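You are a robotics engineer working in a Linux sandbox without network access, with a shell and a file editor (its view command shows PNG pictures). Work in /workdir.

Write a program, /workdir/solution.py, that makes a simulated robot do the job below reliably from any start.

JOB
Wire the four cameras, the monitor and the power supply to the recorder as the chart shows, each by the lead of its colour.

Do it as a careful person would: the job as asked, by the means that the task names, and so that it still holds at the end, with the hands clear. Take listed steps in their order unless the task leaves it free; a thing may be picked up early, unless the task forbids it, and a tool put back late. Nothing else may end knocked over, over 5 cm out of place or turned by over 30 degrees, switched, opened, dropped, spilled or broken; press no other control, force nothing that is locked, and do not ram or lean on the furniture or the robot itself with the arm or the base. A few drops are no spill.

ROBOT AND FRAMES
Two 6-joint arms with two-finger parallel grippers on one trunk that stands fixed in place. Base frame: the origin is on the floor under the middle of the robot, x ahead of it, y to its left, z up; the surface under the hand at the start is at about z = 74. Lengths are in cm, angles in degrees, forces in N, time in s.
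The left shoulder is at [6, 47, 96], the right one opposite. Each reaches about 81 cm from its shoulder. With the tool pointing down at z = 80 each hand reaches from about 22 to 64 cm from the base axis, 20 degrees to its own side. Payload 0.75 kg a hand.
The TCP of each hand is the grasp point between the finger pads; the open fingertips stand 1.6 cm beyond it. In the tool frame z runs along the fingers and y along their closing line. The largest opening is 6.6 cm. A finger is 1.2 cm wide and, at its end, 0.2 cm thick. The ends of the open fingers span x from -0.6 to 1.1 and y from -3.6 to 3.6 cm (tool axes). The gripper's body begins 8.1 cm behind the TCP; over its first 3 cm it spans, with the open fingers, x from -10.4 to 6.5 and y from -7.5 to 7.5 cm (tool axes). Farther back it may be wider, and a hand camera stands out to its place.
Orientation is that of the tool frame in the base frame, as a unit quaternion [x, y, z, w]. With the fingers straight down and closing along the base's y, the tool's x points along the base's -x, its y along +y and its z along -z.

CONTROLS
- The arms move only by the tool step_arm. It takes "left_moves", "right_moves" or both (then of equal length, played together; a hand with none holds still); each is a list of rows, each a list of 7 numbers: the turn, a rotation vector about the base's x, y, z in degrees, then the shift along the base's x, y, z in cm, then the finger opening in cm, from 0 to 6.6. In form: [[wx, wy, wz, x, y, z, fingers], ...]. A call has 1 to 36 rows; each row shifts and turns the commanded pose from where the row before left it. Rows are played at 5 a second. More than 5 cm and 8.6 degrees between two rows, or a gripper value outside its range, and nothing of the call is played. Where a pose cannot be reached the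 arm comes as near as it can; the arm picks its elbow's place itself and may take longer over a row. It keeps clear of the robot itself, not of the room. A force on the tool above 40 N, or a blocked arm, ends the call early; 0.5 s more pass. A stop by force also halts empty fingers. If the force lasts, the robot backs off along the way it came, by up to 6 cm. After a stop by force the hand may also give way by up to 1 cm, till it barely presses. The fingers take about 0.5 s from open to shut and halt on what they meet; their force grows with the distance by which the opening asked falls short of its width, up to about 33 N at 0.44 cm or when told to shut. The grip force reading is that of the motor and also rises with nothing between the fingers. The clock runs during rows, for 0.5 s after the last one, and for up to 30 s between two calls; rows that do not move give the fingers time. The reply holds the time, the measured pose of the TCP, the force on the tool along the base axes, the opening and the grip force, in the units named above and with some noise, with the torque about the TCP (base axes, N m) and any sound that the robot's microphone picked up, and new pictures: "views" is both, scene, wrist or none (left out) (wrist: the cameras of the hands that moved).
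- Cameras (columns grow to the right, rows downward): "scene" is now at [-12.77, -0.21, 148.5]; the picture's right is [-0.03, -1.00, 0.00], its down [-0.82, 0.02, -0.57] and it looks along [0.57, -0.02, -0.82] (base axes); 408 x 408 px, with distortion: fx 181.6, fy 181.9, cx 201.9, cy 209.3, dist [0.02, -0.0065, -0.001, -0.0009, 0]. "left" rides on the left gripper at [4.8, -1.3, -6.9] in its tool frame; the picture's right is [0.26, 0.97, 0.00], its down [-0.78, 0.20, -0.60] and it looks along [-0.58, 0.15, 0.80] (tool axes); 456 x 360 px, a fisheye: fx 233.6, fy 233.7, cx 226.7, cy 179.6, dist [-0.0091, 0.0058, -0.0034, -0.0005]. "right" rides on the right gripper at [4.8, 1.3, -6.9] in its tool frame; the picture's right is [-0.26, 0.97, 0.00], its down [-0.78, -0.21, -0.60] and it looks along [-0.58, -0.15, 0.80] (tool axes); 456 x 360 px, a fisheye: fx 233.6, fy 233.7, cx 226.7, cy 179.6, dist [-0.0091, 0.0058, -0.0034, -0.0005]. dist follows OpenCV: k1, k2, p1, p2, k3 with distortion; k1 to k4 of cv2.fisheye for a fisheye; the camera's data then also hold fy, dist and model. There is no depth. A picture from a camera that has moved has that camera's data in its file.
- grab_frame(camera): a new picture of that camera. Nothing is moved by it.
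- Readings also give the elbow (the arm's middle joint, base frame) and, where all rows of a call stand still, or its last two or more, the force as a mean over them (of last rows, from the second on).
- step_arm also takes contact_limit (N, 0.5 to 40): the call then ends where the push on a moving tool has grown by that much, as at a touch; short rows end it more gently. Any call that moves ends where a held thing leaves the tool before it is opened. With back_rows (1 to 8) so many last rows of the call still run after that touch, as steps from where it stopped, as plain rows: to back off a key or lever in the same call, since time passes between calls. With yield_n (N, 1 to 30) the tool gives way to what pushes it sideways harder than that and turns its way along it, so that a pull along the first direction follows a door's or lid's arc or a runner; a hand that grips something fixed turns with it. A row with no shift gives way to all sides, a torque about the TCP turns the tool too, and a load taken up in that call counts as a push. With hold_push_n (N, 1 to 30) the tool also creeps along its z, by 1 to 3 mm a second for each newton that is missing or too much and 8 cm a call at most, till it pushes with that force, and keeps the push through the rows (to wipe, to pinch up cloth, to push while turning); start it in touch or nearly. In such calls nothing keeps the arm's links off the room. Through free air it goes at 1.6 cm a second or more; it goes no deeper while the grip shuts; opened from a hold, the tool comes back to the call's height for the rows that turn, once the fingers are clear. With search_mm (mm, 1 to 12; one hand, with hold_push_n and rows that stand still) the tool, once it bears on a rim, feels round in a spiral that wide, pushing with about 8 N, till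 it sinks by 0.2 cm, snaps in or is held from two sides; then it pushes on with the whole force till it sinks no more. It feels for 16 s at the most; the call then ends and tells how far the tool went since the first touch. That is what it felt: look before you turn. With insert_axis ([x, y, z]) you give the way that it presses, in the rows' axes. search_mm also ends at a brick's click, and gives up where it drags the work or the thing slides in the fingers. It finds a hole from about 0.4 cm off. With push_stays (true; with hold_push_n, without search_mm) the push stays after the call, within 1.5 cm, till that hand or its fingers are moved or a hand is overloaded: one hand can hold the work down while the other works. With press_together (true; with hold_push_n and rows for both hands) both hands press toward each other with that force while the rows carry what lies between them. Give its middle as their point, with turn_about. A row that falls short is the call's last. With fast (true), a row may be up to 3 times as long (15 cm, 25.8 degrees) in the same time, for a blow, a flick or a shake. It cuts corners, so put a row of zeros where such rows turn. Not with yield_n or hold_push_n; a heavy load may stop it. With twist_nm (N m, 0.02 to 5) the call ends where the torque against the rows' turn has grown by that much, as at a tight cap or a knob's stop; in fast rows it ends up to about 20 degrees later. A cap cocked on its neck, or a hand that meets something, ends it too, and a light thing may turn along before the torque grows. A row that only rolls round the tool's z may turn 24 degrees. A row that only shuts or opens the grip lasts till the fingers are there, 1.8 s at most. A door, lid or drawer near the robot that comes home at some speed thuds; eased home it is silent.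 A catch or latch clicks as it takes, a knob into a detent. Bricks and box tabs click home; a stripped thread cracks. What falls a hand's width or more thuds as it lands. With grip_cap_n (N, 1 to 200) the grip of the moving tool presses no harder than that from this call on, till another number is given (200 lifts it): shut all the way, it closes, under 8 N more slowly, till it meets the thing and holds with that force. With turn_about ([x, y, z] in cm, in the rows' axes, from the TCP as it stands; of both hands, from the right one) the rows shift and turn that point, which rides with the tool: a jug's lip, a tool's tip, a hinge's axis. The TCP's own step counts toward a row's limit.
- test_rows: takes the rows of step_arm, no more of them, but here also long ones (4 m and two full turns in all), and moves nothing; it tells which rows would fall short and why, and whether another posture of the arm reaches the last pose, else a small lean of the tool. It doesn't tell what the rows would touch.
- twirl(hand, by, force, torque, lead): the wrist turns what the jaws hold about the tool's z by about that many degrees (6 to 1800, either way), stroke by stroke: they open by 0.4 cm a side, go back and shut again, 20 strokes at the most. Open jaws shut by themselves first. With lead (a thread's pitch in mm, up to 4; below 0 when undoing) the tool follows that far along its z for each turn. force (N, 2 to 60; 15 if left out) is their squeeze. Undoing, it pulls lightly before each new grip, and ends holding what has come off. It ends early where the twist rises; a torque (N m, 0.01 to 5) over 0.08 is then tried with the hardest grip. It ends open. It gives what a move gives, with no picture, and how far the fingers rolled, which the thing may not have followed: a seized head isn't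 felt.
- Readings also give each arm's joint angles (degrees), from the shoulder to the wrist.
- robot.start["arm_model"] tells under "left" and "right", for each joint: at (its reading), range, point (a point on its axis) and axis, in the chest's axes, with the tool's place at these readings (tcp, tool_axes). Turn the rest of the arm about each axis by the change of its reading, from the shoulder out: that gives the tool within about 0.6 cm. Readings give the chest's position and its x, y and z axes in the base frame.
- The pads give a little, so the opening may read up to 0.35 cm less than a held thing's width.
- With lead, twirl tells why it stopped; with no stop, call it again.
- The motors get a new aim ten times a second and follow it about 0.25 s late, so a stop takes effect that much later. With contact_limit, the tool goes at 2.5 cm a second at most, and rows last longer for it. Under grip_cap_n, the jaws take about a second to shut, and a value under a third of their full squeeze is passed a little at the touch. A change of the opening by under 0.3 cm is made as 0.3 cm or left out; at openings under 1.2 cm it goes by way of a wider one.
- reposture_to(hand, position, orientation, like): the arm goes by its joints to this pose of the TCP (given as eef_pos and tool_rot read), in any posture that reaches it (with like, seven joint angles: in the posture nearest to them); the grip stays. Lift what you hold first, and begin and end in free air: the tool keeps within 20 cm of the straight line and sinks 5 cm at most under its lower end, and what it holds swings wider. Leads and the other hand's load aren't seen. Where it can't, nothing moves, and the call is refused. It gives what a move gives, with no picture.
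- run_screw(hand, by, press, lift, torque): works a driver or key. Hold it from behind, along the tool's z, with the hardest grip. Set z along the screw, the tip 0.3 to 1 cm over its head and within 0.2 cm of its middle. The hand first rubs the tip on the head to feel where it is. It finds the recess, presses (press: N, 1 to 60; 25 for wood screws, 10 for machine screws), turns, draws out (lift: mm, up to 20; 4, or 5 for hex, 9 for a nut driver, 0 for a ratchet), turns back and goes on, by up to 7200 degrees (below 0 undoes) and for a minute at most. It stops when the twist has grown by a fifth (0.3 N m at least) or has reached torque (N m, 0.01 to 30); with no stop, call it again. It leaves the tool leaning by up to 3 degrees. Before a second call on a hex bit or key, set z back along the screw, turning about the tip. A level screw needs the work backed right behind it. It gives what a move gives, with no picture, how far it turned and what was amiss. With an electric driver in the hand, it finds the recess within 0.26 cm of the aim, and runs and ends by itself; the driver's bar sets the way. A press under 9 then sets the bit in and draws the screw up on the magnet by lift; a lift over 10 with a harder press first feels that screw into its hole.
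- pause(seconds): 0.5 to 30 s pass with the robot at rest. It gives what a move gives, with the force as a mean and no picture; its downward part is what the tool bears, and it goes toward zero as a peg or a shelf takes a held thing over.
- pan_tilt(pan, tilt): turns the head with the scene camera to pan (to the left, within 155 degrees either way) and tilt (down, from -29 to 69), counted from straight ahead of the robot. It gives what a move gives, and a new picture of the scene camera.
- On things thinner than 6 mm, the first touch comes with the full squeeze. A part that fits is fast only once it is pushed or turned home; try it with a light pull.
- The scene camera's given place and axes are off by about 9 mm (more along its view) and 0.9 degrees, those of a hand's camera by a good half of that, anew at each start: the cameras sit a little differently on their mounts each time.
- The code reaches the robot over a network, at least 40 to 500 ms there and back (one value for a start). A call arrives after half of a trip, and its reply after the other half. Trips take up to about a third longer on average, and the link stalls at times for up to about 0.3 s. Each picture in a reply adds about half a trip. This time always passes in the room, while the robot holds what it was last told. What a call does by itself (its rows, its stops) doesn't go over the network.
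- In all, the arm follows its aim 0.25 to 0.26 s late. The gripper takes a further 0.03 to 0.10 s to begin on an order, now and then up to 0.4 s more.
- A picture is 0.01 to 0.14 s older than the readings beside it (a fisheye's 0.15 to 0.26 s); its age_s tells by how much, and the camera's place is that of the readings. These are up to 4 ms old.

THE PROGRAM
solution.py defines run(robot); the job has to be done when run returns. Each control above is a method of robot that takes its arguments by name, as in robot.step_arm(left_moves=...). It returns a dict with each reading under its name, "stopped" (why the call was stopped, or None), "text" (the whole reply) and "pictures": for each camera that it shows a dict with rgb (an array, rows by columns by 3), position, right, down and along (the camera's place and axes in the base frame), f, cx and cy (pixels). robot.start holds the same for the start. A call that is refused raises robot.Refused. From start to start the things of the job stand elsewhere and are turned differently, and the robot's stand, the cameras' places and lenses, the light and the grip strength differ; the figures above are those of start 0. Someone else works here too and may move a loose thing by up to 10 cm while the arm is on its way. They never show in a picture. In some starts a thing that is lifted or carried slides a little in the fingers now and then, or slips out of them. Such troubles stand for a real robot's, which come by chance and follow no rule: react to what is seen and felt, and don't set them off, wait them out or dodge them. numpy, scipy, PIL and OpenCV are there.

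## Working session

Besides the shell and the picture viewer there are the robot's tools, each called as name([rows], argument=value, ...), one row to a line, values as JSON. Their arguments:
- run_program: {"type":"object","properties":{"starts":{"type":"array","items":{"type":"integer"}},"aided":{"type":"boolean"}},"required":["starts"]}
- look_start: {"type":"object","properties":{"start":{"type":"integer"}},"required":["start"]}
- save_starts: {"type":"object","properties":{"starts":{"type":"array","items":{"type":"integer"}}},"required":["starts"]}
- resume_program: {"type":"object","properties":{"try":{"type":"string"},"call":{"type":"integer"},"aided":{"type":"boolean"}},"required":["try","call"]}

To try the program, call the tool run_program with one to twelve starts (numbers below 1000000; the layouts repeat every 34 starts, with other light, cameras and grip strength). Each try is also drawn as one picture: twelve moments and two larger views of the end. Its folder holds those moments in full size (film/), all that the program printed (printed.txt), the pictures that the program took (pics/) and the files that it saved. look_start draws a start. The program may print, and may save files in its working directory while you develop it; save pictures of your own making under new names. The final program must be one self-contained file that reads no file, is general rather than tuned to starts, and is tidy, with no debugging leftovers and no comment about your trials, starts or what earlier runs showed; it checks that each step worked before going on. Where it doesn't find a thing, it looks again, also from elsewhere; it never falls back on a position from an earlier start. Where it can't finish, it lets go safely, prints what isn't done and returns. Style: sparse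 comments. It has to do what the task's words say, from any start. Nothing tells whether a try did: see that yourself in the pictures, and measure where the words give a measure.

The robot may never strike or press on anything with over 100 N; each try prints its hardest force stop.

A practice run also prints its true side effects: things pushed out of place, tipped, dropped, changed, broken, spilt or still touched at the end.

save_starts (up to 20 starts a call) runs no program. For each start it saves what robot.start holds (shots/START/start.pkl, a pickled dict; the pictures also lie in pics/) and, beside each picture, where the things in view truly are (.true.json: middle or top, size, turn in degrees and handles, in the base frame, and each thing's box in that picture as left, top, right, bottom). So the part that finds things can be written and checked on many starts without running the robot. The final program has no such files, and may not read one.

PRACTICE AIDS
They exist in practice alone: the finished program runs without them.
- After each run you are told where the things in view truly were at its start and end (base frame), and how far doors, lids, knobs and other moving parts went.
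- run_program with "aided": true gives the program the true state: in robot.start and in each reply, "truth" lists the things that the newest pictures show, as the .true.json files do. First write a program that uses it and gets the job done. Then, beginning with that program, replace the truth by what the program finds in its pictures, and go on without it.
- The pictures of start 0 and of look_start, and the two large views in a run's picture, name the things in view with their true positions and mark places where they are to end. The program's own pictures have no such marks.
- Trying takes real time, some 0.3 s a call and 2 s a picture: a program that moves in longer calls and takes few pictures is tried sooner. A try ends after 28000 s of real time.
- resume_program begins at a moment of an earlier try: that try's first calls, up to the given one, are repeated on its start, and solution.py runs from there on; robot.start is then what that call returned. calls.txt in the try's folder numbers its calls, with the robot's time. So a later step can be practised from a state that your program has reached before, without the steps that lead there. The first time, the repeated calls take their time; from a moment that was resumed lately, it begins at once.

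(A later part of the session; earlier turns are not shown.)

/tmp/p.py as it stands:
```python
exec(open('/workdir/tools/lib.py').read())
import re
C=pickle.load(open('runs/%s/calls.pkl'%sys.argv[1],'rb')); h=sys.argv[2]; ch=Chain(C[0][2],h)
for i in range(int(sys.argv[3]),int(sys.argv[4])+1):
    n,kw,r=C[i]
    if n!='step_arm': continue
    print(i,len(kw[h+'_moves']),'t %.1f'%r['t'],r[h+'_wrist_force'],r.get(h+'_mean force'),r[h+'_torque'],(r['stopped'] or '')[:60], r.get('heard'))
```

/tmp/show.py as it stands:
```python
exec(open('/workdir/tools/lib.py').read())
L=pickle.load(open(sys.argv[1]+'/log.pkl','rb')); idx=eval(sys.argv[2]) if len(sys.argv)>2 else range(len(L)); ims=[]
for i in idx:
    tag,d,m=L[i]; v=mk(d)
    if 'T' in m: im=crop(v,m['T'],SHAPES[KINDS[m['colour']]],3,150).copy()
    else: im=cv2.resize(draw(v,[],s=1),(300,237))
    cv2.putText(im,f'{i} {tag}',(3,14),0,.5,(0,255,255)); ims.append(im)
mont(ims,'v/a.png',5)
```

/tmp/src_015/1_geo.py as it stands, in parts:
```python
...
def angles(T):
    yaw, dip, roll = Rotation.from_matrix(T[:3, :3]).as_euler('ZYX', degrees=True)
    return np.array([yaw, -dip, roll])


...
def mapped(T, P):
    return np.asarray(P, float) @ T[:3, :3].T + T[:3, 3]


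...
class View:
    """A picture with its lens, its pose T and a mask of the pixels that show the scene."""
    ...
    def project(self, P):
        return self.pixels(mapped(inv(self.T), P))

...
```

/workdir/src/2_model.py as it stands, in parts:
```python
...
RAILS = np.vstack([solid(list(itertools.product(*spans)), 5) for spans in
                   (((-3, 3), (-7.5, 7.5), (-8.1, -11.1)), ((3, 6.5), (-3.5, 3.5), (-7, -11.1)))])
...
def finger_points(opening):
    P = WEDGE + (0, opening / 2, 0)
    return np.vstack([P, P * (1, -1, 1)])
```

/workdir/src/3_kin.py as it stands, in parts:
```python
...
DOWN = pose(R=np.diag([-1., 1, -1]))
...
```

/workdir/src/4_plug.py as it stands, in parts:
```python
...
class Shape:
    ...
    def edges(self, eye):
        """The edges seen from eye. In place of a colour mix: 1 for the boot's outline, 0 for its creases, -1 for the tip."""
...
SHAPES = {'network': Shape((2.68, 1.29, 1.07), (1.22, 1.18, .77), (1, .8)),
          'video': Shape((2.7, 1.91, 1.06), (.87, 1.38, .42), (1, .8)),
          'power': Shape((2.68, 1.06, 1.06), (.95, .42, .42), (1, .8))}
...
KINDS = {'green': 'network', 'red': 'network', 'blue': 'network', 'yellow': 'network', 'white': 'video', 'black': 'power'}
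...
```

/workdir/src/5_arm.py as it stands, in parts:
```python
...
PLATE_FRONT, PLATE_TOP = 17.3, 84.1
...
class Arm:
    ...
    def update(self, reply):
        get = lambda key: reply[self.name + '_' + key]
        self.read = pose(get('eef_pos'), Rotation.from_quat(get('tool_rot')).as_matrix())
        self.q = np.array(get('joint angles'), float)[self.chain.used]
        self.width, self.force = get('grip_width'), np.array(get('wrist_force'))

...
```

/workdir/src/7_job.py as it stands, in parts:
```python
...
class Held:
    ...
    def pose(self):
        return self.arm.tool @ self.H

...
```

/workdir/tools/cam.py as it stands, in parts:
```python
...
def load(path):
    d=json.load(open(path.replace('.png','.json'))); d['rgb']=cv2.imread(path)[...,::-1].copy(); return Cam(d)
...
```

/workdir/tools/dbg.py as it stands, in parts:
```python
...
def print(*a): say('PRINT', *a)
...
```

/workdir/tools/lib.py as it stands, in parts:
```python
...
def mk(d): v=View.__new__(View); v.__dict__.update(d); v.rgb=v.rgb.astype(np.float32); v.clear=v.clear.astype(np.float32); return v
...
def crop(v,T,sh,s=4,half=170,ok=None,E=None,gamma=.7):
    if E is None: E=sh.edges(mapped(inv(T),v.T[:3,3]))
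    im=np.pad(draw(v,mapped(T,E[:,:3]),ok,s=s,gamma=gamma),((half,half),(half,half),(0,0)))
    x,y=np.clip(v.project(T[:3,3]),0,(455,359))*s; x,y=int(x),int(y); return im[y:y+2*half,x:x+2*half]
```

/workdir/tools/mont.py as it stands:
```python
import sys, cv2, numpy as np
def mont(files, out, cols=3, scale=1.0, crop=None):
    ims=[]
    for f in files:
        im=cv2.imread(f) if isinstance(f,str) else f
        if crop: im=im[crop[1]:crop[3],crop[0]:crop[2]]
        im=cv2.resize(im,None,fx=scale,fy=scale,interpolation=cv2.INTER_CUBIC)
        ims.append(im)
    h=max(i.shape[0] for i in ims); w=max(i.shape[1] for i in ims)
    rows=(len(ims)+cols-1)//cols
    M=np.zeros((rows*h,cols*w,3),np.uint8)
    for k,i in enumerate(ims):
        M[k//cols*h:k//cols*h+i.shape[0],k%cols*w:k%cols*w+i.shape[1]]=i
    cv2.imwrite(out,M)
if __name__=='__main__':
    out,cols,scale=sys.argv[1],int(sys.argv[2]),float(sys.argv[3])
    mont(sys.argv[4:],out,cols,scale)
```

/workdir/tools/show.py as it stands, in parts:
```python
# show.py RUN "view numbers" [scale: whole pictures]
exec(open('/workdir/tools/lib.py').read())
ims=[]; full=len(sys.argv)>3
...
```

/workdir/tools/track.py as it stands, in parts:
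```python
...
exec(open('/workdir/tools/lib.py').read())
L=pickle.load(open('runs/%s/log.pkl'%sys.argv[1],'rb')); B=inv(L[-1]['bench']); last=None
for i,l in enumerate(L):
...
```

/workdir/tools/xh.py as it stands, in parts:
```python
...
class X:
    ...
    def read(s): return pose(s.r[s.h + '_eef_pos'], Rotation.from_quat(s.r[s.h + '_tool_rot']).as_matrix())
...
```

```bash
cd /workdir && cat tools/show.py | head -30; cat > tools/crop.py <<'E'
# crop.py RUN:VIEW ... : enlarged middle of the views, with the fits
exec(open('/workdir/tools/lib.py').read())
tiles=[]; logs={}
for a in sys.argv[1:]:
    r,i=a.split(':'); L=logs.setdefault(r,None) or pickle.load(open('runs/%s/log.pkl'%r,'rb')); logs[r]=L; l=L[int(i)]
    v=View.__new__(View); v.__dict__.update(l['view']); f=l['fits'][-1]; c=v.project(f[3][:3,3]).astype(int); s=3; h=52
    x0,y0=np.clip(c-h,0,(456-2*h,360-2*h)); img=cv2.resize(v.rgb[y0:y0+2*h,x0:x0+2*h],None,fx=s,fy=s,interpolation=cv2.INTER_CUBIC)
    E=SHAPES[KINDS[f[0]]].edges(mapped(inv(f[3]),v.T[:3,3]))
    for p in (v.project(mapped(f[3],E[:,:3]))-(x0,y0)+.5)*s: cv2.circle(img,tuple(p.astype(int)),1,(255,0,255),-1)
    img=img[::-1,::-1].copy(); cv2.putText(img,a[-9:],(2,12),0,.45,(255,255,0)); tiles.append(img)
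while len(tiles)%4: tiles.append(tiles[0]*0)
cv2.imwrite('v/a.png',np.vstack([np.hstack(tiles[i:i+4]) for i in range(0,len(tiles),4)])[...,::-1])
E
python3 tools/crop.py 033_start4:96 033_start4:97 033_start4:117 033_start4:118 033_start13:46 033_start31:36 033_start31:37 033_start31:41
```

```text
# show.py RUN "view numbers" [scale: whole pictures]
exec(open('/workdir/tools/lib.py').read())
ims=[]; full=len(sys.argv)>3
for run,idx in zip(sys.argv[1].split(','),sys.argv[2].split(';')):
  L=pickle.load(open('runs/'+run+'/log.pkl','rb'))
  for i in eval(idx):
    e=L[i]; v=mk(e['view'])
    if e['fits'] and not full:
        c,g,sd,T,sc=max(e['fits'],key=lambda f:f[4]); im=crop(v,T,SHAPES[KINDS[c]],3,150,gamma=.55)[::-1,::-1].copy()
    else: im=draw(v,[],s=float(sys.argv[3]) if full else .66,gamma=.8)[::-1,::-1].copy()
    cv2.putText(im,f'{run[9:]} v{i} n{e["n"]}',(3,14),0,.5,(0,255,255)); ims.append(im)
mont(ims,'v/a.png',max(1,int(1500//ims[0].shape[1])))
```

View /workdir/v/a.png

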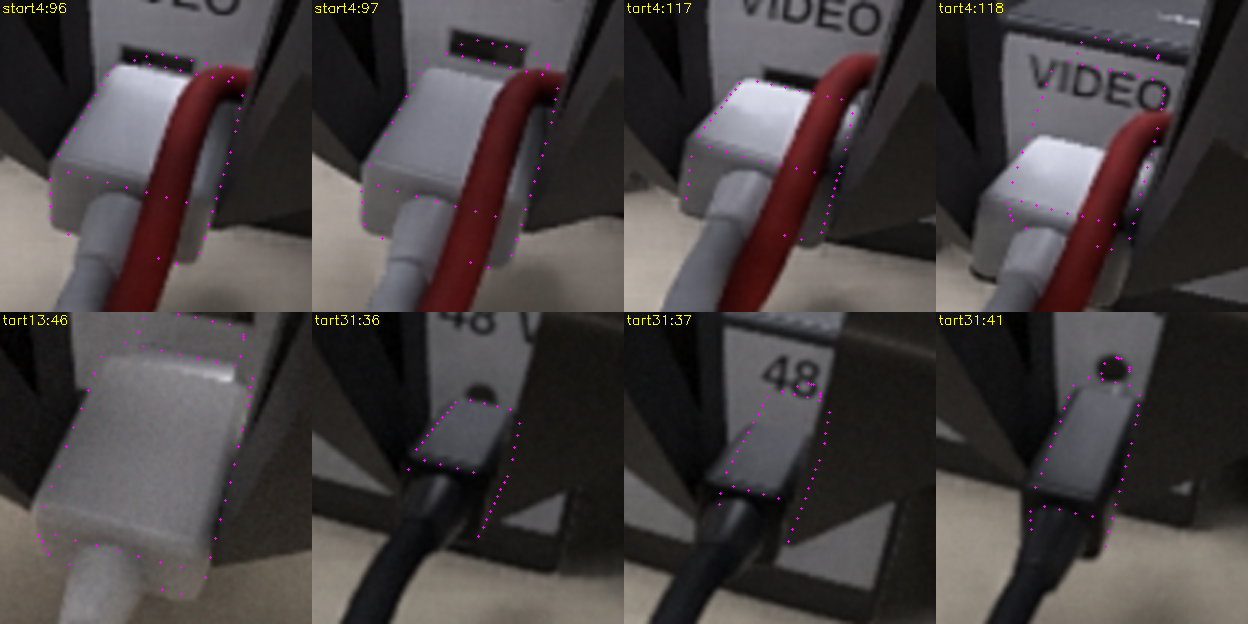

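```bash
cd /workdir && python3 - <<'E'
import pickle,numpy as np
np.set_printoptions(precision=1,suppress=True)
for run,rng in (('033_start6',list(range(291,305))+[446,447,448]),('033_start31',range(316,320))):
  C=pickle.load(open('/workdir/runs/%s/calls.pkl'%run,'rb'))
  for i in rng:
    n,kw,r=C[i]
    if n!='step_arm': continue
    t=[l for l in r['text'].split('\n') if not l.startswith(('t:','left_','right_','chest','head','left joints','stops so'))]
    print(i,len(kw['left_moves']),np.sum(kw['left_moves'],0)[:6],r['left_eef_pos'],r['left_joint angles'],' | '.join(t)[:200])
E
```

```text
291 4 [ 0.5  0.1 -1.8 -0.1 -0.2 -3.2] [24.78, -12.99, 78.47] [67.8, 49.9, 0.0, 73.0, 34.6, 27.9, -47.8] 
292 3 [ 0.3 -0.3 -0.1  0.2  0.2 -0.6] [24.85, -13.05, 78.43] [67.8, 50.0, 0.0, 72.9, 34.7, 27.7, -47.6] 
294 2 [0. 0. 0. 0. 0. 0.] [24.84, -13.09, 78.44] [67.7, 50.0, 0.0, 72.9, 35.1, 27.7, -48.1] 
295 5 [ 0.2 -0.7 -0.4  0.3  0.1 -2.3] [25.96, -13.44, 77.37] [67.1, 52.1, 0.0, 71.5, 36.5, 25.9, -51.3] 
296 4 [ 1.3  0.9 -0.3 -0.8  0.4 -1.2] [25.96, -13.53, 77.36] [67.0, 52.2, 0.0, 71.5, 37.1, 25.7, -51.5] left hand out of reach, approached as far as the arm can: row 3 (row 3: the arm would meet the robot's body; short by 0.4 cm and 0.0 degrees)
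297 2 [0. 0. 0. 0. 0. 0.] [25.95, -13.54, 77.36] [67.0, 52.2, 0.0, 71.5, 37.2, 25.7, -51.5] 
298 5 [-0.2  0.3 -0.4 -0.3 -0.   6.1] [25.95, -13.55, 77.36] [67.0, 52.2, 0.0, 71.5, 37.2, 25.7, -51.5] left hand out of reach, approached as far as the arm can: row 1 (row 1: the arm would meet the robot's body; short by 1.2 cm and 0.0 degrees)
299 5 [-0.2  0.3 -0.4 -0.3 -0.   6.1] [25.95, -13.55, 77.36] [67.1, 52.2, 0.0, 71.4, 37.2, 25.7, -51.5] left hand out of reach, approached as far as the arm can: row 1 (row 1: the arm would meet the robot's body; short by 1.6 cm and 0.0 degrees)
300 5 [-0.2  0.3 -0.4 -0.3 -0.   6.1] [25.95, -13.56, 77.36] [67.1, 52.2, 0.0, 71.4, 37.2, 25.6, -51.5] left hand out of reach, approached as far as the arm can: row 1 (row 1: the arm would meet the robot's body; short by 1.5 cm and 0.0 degrees)
301 24 [22.8 26.3 92.7  0.7 53.1 20.3] [25.95, -13.56, 77.36] [67.1, 52.2, 0.0, 71.4, 37.2, 25.6, -51.5] left hand out of reach, approached as far as the arm can: row 1 (row 1: the arm would meet the robot's body; short by 2.2 cm and 0.0 degrees)
302 21 [22.3 26.2 92.9  0.7 53.1 20.3] [25.94, -13.57, 77.36] [67.1, 52.2, 0.0, 71.4, 37.2, 25.6, -51.5] left hand out of reach, approached as far as the arm can: row 1 (row 1: the arm would meet the robot's body; short by 3.0 cm and 5.0 degrees)
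303 21 [22.3 26.2 92.9  0.7 53.2 20.3] [25.94, -13.58, 77.36] [67.1, 52.2, 0.0, 71.4, 37.2, 25.6, -51.5] left hand out of reach, approached as far as the arm can: row 1 (row 1: the arm would meet the robot's body; short by 2.9 cm and 5.0 degrees)
304 2 [0. 0. 0. 0. 0. 0.] [25.94, -13.58, 77.36] [67.1, 52.2, 0.0, 71.4, 37.2, 25.6, -51.5] 
447 5 [ 0.  -0.2 -0.3  0.1 -0.  -2.1] [24.07, -17.55, 77.94] [68.7, 59.9, 0.0, 54.1, 33.3, 37.4, -38.8] left hand out of reach, approached as far as the arm can: row 4 (row 4: the arm would meet the robot's body; short by 0.5 cm and 0.0 degrees)
448 4 [ 0.6 -0.3 -0.5  0.2  0.1 -1.7] [24.07, -17.56, 77.94] [68.7, 59.9, 0.0, 54.1, 33.3, 37.4, -38.8] left hand out of reach, approached as far as the arm can: row 1 (row 1: the arm would meet the robot's body; short by 0.6 cm and 0.0 degrees)
317 2 [0. 0. 0. 0. 0. 0.] [39.7, 30.76, 77.6] [40.4, 28.0, 0.0, 116.9, -42.2, 45.1, 140.9] 
318 5 [-0.3 -0.1  0.4 -0.1 -0.3 -1.9] [39.79, 30.76, 76.95] [40.7, 29.3, 0.0, 116.6, -43.8, 44.7, 142.0] 
319 4 [-1.1  0.2  1.1 -0.2 -0.3 -1.2] [39.84, 30.72, 77.04] [40.9, 29.3, 0.0, 116.5, -44.0, 45.0, 141.8] stopped in row 2 (left hand): the force on the tool passed its limit at 40 N (the readings are from after the stop); the commanded pose is now the measured one
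```

```bash
cd /workdir && cat > /tmp/k.py <<'E'
exec(open('/workdir/tools/lib.py').read())
import glob
for run in sorted(glob.glob('runs/033_start*')+glob.glob('runs/028_start*')+glob.glob('runs/019_start*')):
  C=pickle.load(open(run+'/calls.pkl','rb')); 
  for i,(n,kw,r) in enumerate(C):
    if n!='step_arm': continue
    h='left' if 'left_moves' in kw else 'right'
    T=pose(r[h+'_eef_pos'],Rotation.from_quat(r[h+'_tool_rot']).as_matrix()); w=r[h+'_grip_width']
    def room(P): P=mapped(T,P); d=np.maximum(P[:,0]-PLATE_FRONT,P[:,2]-PLATE_TOP); return d.min(), P[d.argmin()].round(1), mapped(inv(T),P[d.argmin()]).round(1)
    a=room(np.vstack([RAILS,finger_points(w)])); body="robot's body" in r['text']
    if body or a[0]<1.0: print(run[5:],i,h[0],'BODY' if body else 'ok  ','room %.1f'%a[0],a[1],a[2],'w',w,'ang',angles(T@DOWN).round(), 'n',len(kw[h+'_moves']))
E
python3 /tmp/k.py | awk '{k=$1 $4 $6; if (k!=p) print; p=k}' | head -70; python3 - <<'E'
import pickle,numpy as np
np.set_printoptions(precision=1,suppress=True)
C=pickle.load(open('/workdir/runs/033_start6/calls.pkl','rb'))
for i in range(303,309):
    n,kw,r=C[i]
    if n=='step_arm': print(i,np.array(kw['left_moves'][0]),r['left_eef_pos'],r['left_grip_width'],'body' in r['text'])
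E
```

```text
028_start13 556 l ok   room 1.0 [18.3  6.6 84.7] [ 3.  -7.5 -8.1] w 2.88 ang [-95.  19.  -6.] n 4
028_start13 559 l ok   room 0.6 [17.9  2.4 84.7] [-1.5 -7.5 -8.1] w 2.09 ang [-95.  19.  -6.] n 4
028_start13 596 l ok   room 1.0 [17.9 27.  85.1] [ 3.   7.5 -8.1] w 2.9 ang [82. 17.  3.] n 3
028_start13 598 l ok   room 0.4 [17.7 26.7 82.9] [ 3.   7.5 -8.1] w 2.92 ang [82. 22.  3.] n 5
028_start13 600 l ok   room 0.3 [17.6 26.6 82.8] [ 3.   7.5 -8.1] w 1.29 ang [81. 23.  4.] n 2
028_start13 679 l ok   room 1.0 [18.3  0.2 84.8] [ 3.  -7.5 -8.1] w 2.88 ang [-95.  27. -11.] n 4
028_start13 681 l ok   room 0.9 [18.2 -2.3 84.3] [ 0.  -7.5 -8.1] w 2.83 ang [-95.  27. -12.] n 5
028_start13 683 l ok   room 1.0 [18.3 -3.7 84.8] [-1.5 -7.5 -8.1] w 1.3 ang [-95.  27. -12.] n 2
028_start4 553 l ok   room 0.8 [18.1  8.4 84.7] [-0.   7.5 -8.1] w 2.89 ang [92. 28. -1.] n 4
028_start4 555 l ok   room 0.9 [18.2 11.2 84.3] [-3.   7.5 -8.1] w 2.85 ang [93. 29. -1.] n 5
028_start4 580 r ok   room 1.0 [ 18.3 -18.4  85. ] [-3.  -7.5 -8.1] w 1.29 ang [-102.   34.   -5.] n 2
028_start6 216 l ok   room 0.8 [18.1 -4.9 84.3] [ 3.  -7.5 -8.8] w 2.89 ang [-82.  29.  -4.] n 4
028_start6 220 l ok   room 0.7 [18.  -4.4 84.6] [  3.   -7.5 -11.1] w 1.27 ang [-83.  30.  -3.] n 2
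028_start6 245 l ok   room 0.8 [18.1 21.4 84.1] [ 3.   7.5 -8.1] w 3.38 ang [90. 11.  6.] n 5
028_start6 287 l ok   room 0.6 [17.9 23.2 84.6] [ 3.   7.5 -9.6] w 3.46 ang [82. 10.  0.] n 4
028_start6 288 l ok   room 0.5 [17.8 23.2 84.6] [ 3.   7.5 -9.6] w 3.56 ang [81. 11. -0.] n 2
028_start6 337 l ok   room 0.7 [18.  24.5 84.8] [ 3.   7.5 -8.9] w 1.87 ang [79.  5. -1.] n 4
028_start6 338 l ok   room 0.8 [18.1 24.5 84.7] [ 3.   7.5 -8.9] w 3.38 ang [79.  5. -1.] n 2
028_start6 360 l ok   room 0.6 [17.9 24.1 84.4] [  3.    7.5 -10.4] w 3.54 ang [46. 18. -2.] n 4
028_start6 362 l ok   room 0.5 [17.8 24.1 84.4] [  3.    7.5 -10.3] w 1.9 ang [46. 18. -1.] n 2
033_start0 342 l ok   room 0.6 [17.9 13.3 84.2] [  1.5   7.5 -11.1] w 1.3 ang [92. 30. -6.] n 2
033_start13 297 l ok   room 0.6 [17.9  0.2 84.2] [-3.  -7.5 -8.1] w 2.08 ang [-114.   19.    1.] n 4
033_start13 312 l BODY room 2.0 [19.3 24.9 85.8] [ 1.8  3.1 -2.7] w 2.19 ang [86.  6. 13.] n 19
033_start13 353 l ok   room 0.9 [18.1 -3.2 85. ] [-1.5 -7.5 -8.1] w 2.77 ang [-95.  27. -12.] n 5
033_start31 269 l ok   room 0.8 [18.1  9.  84.6] [  6.5   3.5 -10.1] w 2.21 ang [25. 21.  5.] n 4
033_start31 271 l ok   room 0.5 [17.8  8.6 84.2] [  6.5   3.5 -11.1] w 2.06 ang [25. 21.  5.] n 4
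033_start31 272 l ok   room 0.6 [17.9  8.6 84.2] [  6.5   3.5 -11.1] w 1.99 ang [25. 21.  5.] n 2
033_start31 273 l ok   room 0.7 [18.   8.2 84. ] [  6.5   3.5 -11.1] w 0.34 ang [25. 21.  4.] n 2
033_start4 503 l ok   room 0.8 [18.1  8.4 84.8] [ 0.   7.5 -8.1] w 2.89 ang [93. 28. -1.] n 4
033_start4 505 l ok   room 0.9 [18.2 11.3 84.4] [-3.   7.5 -8.1] w 2.89 ang [93. 29. -1.] n 5
033_start6 131 r ok   room 0.4 [ 17.7 -24.1  83.9] [ -3.    7.5 -11.1] w 2.13 ang [ 94.   1. -25.] n 4
033_start6 132 r ok   room 0.7 [ 18.  -23.7  84. ] [ -3.    7.5 -11.1] w 2.11 ang [ 94.   1. -25.] n 3
033_start6 136 r ok   room 1.0 [ 18.3 -24.1  82.6] [ -3.    7.5 -11.1] w 1.27 ang [ 95.   5. -26.] n 3
033_start6 137 r ok   room 0.9 [ 18.2 -24.2  82.6] [ -3.    7.5 -11.1] w 0.23 ang [ 95.   5. -26.] n 2
033_start6 146 r ok   room 0.5 [ 17.8 -24.4  84.1] [ -3.    7.5 -11.1] w 2.11 ang [ 91.   5. -25.] n 6
033_start6 148 r ok   room 0.4 [ 17.7 -24.4  84. ] [ -3.    7.5 -11.1] w 1.43 ang [ 91.   5. -25.] n 2
033_start6 149 r ok   room 0.6 [ 17.9 -24.3  82.7] [ -3.    7.5 -11.1] w 1.48 ang [ 90.   5. -25.] n 4
033_start6 150 r ok   room 0.5 [ 17.8 -24.3  82.7] [ -3.    7.5 -11.1] w 1.46 ang [ 90.   5. -25.] n 2
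033_start6 151 r ok   room 0.7 [ 18.  -24.3  82.7] [ -3.    7.5 -11.1] w 0.65 ang [ 90.   5. -25.] n 2
033_start6 152 r BODY room 0.4 [ 17.7 -24.2  82.8] [ -3.    7.5 -11.1] w 0.65 ang [ 90.   5. -26.] n 20
033_start6 230 r ok   room 0.5 [ 17.8 -36.5  84.5] [-1.5 -7.5 -8.1] w 2.68 ang [-116.    9.   -5.] n 4
033_start6 231 r BODY room 0.5 [ 17.8 -36.5  84.5] [-1.5 -7.5 -8.1] w 2.68 ang [-116.    9.   -5.] n 2
033_start6 232 r ok   room 0.5 [ 17.8 -36.5  84.5] [-1.5 -7.5 -8.1] w 1.09 ang [-116.   10.   -4.] n 2
033_start6 291 l ok   room 0.2 [17.5 -5.8 83.6] [ 3.  -7.5 -8.1] w 2.89 ang [-87.  36.  -4.] n 4
033_start6 292 l ok   room 0.3 [17.6 -5.8 83.6] [ 3.  -7.5 -8.1] w 2.89 ang [-87.  37.  -4.] n 3
033_start6 296 l BODY room 1.3 [18.6 -6.2 82.1] [ 3.  -7.5 -8.1] w 2.08 ang [-88.  38.  -2.] n 4
033_start6 302 l BODY room 1.2 [18.5 -6.2 82.1] [ 3.  -7.5 -8.1] w 2.08 ang [-88.  38.  -2.] n 21
033_start6 305 l BODY room 1.1 [18.4 -6.1 82.3] [ 3.  -7.5 -8.1] w 2.05 ang [-88.  37.  -3.] n 5
033_start6 314 l ok   room 0.9 [18.2 -1.  85. ] [ 3.  -7.5 -8.1] w 2.08 ang [-81.  20.  -9.] n 4
033_start6 354 l ok   room 0.7 [18.  20.9 84.5] [ 3.   7.5 -8.1] w 2.08 ang [87.  3.  6.] n 4
033_start6 356 l ok   room 0.9 [18.2 20.7 84.3] [ 3.   7.5 -8.1] w 0.6 ang [87.  4.  6.] n 2
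033_start6 407 l BODY room 0.8 [18.1 14.9 84.5] [-0.5  1.9  0.3] w 2.21 ang [98.  4. 19.] n 20
033_start6 408 l ok   room 0.8 [18.1 15.6 84.8] [-1.7  3.3 -3.1] w 2.21 ang [100.   4.  20.] n 4
033_start6 410 l ok   room 0.7 [18.  16.2 84.3] [-2.6  4.3 -5.6] w 2.21 ang [100.   4.  20.] n 4
033_start6 445 l ok   room 0.2 [ 17.3 -10.2  84.3] [ 3.  -7.5 -8.1] w 2.89 ang [-82.  36. -12.] n 3
033_start6 447 l BODY room 0.0 [ 17.3 -10.4  83.8] [ 3.  -7.5 -8.1] w 2.89 ang [-82.  36. -12.] n 5
033_start6 449 l ok   room 0.0 [ 17.3 -10.4  83.8] [ 3.  -7.5 -8.1] w 2.89 ang [-82.  36. -12.] n 2
033_start6 459 l ok   room 0.3 [ 17.4 -10.1  84.4] [ 3.  -7.5 -8.1] w 2.89 ang [-83.  36. -11.] n 4
033_start6 460 l ok   room 0.0 [ 17.3 -10.1  83.9] [ 3.  -7.5 -8.1] w 2.89 ang [-82.  35. -12.] n 3
033_start6 462 l BODY room 0.1 [ 17.4 -10.4  83.8] [ 3.  -7.5 -8.1] w 2.89 ang [-81.  36. -12.] n 4
033_start6 464 l ok   room 0.1 [ 17.4 -10.4  83.8] [ 3.  -7.5 -8.1] w 2.89 ang [-81.  36. -12.] n 2
033_start6 474 r ok   room 0.8 [ 17.7 -11.6  84.9] [ 3.  -7.5 -8.1] w 2.13 ang [-93.   2. -11.] n 4
033_start6 476 r ok   room 0.7 [ 18.  -14.6  84.8] [ 0.  -7.5 -8.1] w 0.55 ang [-94.   2. -10.] n 2
033_start7 263 r ok   room 0.6 [17.9  1.7 84.3] [ 3.   7.5 -9.6] w 2.88 ang [87. 28. -2.] n 4
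033_start7 265 r ok   room 0.7 [18.   1.2 84.1] [  3.    7.5 -11.1] w 2.88 ang [86. 29. -2.] n 4
033_start7 267 r ok   room 0.6 [17.9  1.2 84. ] [  3.    7.5 -11.1] w 1.28 ang [86. 29. -3.] n 2
033_start7 314 l ok   room 0.9 [18.2 25.7 83.8] [ 3.   7.5 -8.1] w 3.42 ang [83. 10.  4.] n 4
033_start7 339 l ok   room 0.8 [18.1 -2.9 84.5] [-2.6 -5.  -5.6] w 3.49 ang [-95.  15.  -9.] n 4
033_start7 341 l ok   room 0.3 [17.6 -3.7 84.2] [-3.1 -5.4 -6.8] w 3.44 ang [-95.   8. -10.] n 4
033_start7 342 l ok   room 0.4 [17.7 -3.8 84.2] [-3.1 -5.4 -6.8] w 3.38 ang [-95.   8. -10.] n 2
303 [2.  0.1 4.8 0.  2.8 1.  2.1] [25.94, -13.58, 77.36] 2.08 True
304 [0.  0.  0.  0.  0.  0.  2.1] [25.94, -13.58, 77.36] 2.08 False
305 [-0.   0.1 -0.1 -0.  -0.   1.3  2.1] [25.79, -13.3, 77.38] 2.05 True
306 [-0.3  0.  -0.1 -0.  -0.1  1.5  2.1] [24.75, -12.37, 80.3] 2.08 False
307 [-1.9 -0.4  0.7  0.5 -0.6  1.6  2.1] [25.33, -13.57, 83.06] 2.08 False
308 [-0.1  0.1 -0.1 -0.1 -0.   1.7  2.1] [27.27, 38.61, 100.17] 2.08 False
```

```bash
cd /workdir && python3 /tmp/p.py 033_start6 left 289 307 | cut -c1-110; python3 tools/show.py 033_start6 '64,65' 1.2
```

```text
289 3 t 600.3 [-5.0, 12.9, 2.7] [-4.34, 11.99, 2.68] [-0.17, -0.07, 0.15]  None
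291 4 t 602.4 [-5.1, 13.0, 9.2] [-4.86, 12.68, 8.9] [0.2, 0.27, -0.24]  None
292 3 t 603.7 [-4.7, 12.2, 12.1] [-4.41, 11.6, 12.04] [0.23, 0.4, -0.21]  None
294 2 t 605.6 [-2.6, 7.4, 12.1] [-2.68, 7.78, 11.78] [0.5, 0.66, -0.42]  None
295 5 t 607.3 [-1.2, 7.5, 19.0] None [0.38, 0.39, -0.3]  None
296 4 t 608.6 [-1.1, 4.3, 19.3] None [0.11, 0.11, -0.12]  None
297 2 t 609.7 [-0.8, 4.3, 19.3] [-0.49, 4.53, 19.01] [0.19, 0.22, -0.18]  None
298 5 t 610.6 [-1.1, 5.4, 18.9] None [0.16, 0.16, -0.16]  None
299 5 t 611.5 [-1.2, 4.3, 18.5] None [0.12, 0.17, -0.21]  None
300 5 t 612.4 [-1.3, 4.1, 18.8] None [0.15, 0.19, -0.18]  None
301 24 t 613.4 [-1.3, 4.0, 18.9] None [0.11, 0.22, -0.15]  None
302 21 t 614.3 [-0.2, 3.6, 18.1] None [0.12, 0.18, -0.19]  None
303 21 t 615.2 [-1.0, 4.9, 18.2] None [0.11, 0.17, -0.15]  None
304 2 t 616.3 [-0.5, 4.2, 18.2] [-0.64, 4.07, 18.3] [0.12, 0.21, -0.14]  None
305 5 t 617.4 [4.1, -9.3, 5.4] None [-0.33, -0.08, 0.2]  None
306 5 t 619.1 [4.9, -9.2, -6.7] None [-0.12, -0.06, 0.09]  None
307 3 t 620.4 [0.5, -5.1, -5.6] None [0.19, 0.02, -0.12]  None
```

View /workdir/v/a.png

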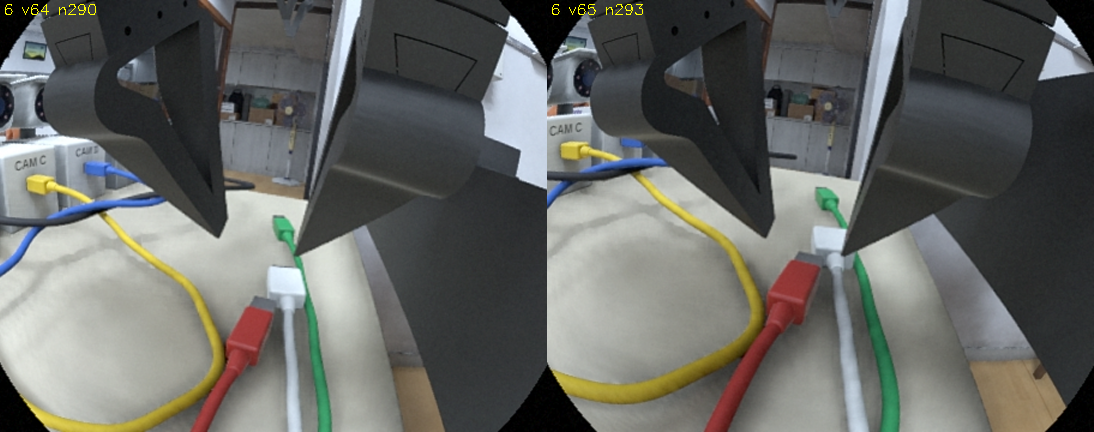

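```bash
cd /workdir && cat > /tmp/pl.py <<'E'
exec(open('/workdir/tools/lib.py').read())
L=pickle.load(open('runs/033_start6/log.pkl','rb'))
B=pose((45,-1.5,74.15))
ims=[]
for i in (64,65,2,62):
    v=mk(L[i]['view']); print(i,mapped(B,v.T[:3,3]).round(1))
    im=np.clip((v.rgb/255)**.6*255,0,255).astype(np.uint8); im=cv2.resize(im,None,fx=1.5,fy=1.5)
    for (x,z),c in (((16.2,83),(255,0,0)),((15.2,82),(0,255,0)),((16.2,76),(0,0,255)),((17.1,74.15),(255,255,0))):
        P=np.c_[np.full(60,x),np.linspace(-60,60,60),np.full(60,z)]
        for p in v.project(mapped(inv(B),P))*1.5: cv2.circle(im,tuple(p.astype(int)),1,c,-1)
    ims.append(im[::-1,::-1])
cv2.imwrite('v/a.png',np.vstack([np.hstack(ims[:2]),np.hstack(ims[2:])])[...,::-1])
E
python3 /tmp/pl.py
```

```text
64 [22.7 -3.8 83.6]
65 [22.8 -4.1 80.9]
2 [25.6 15.9 98.9]
62 [32.5 20.6 84.4]
```

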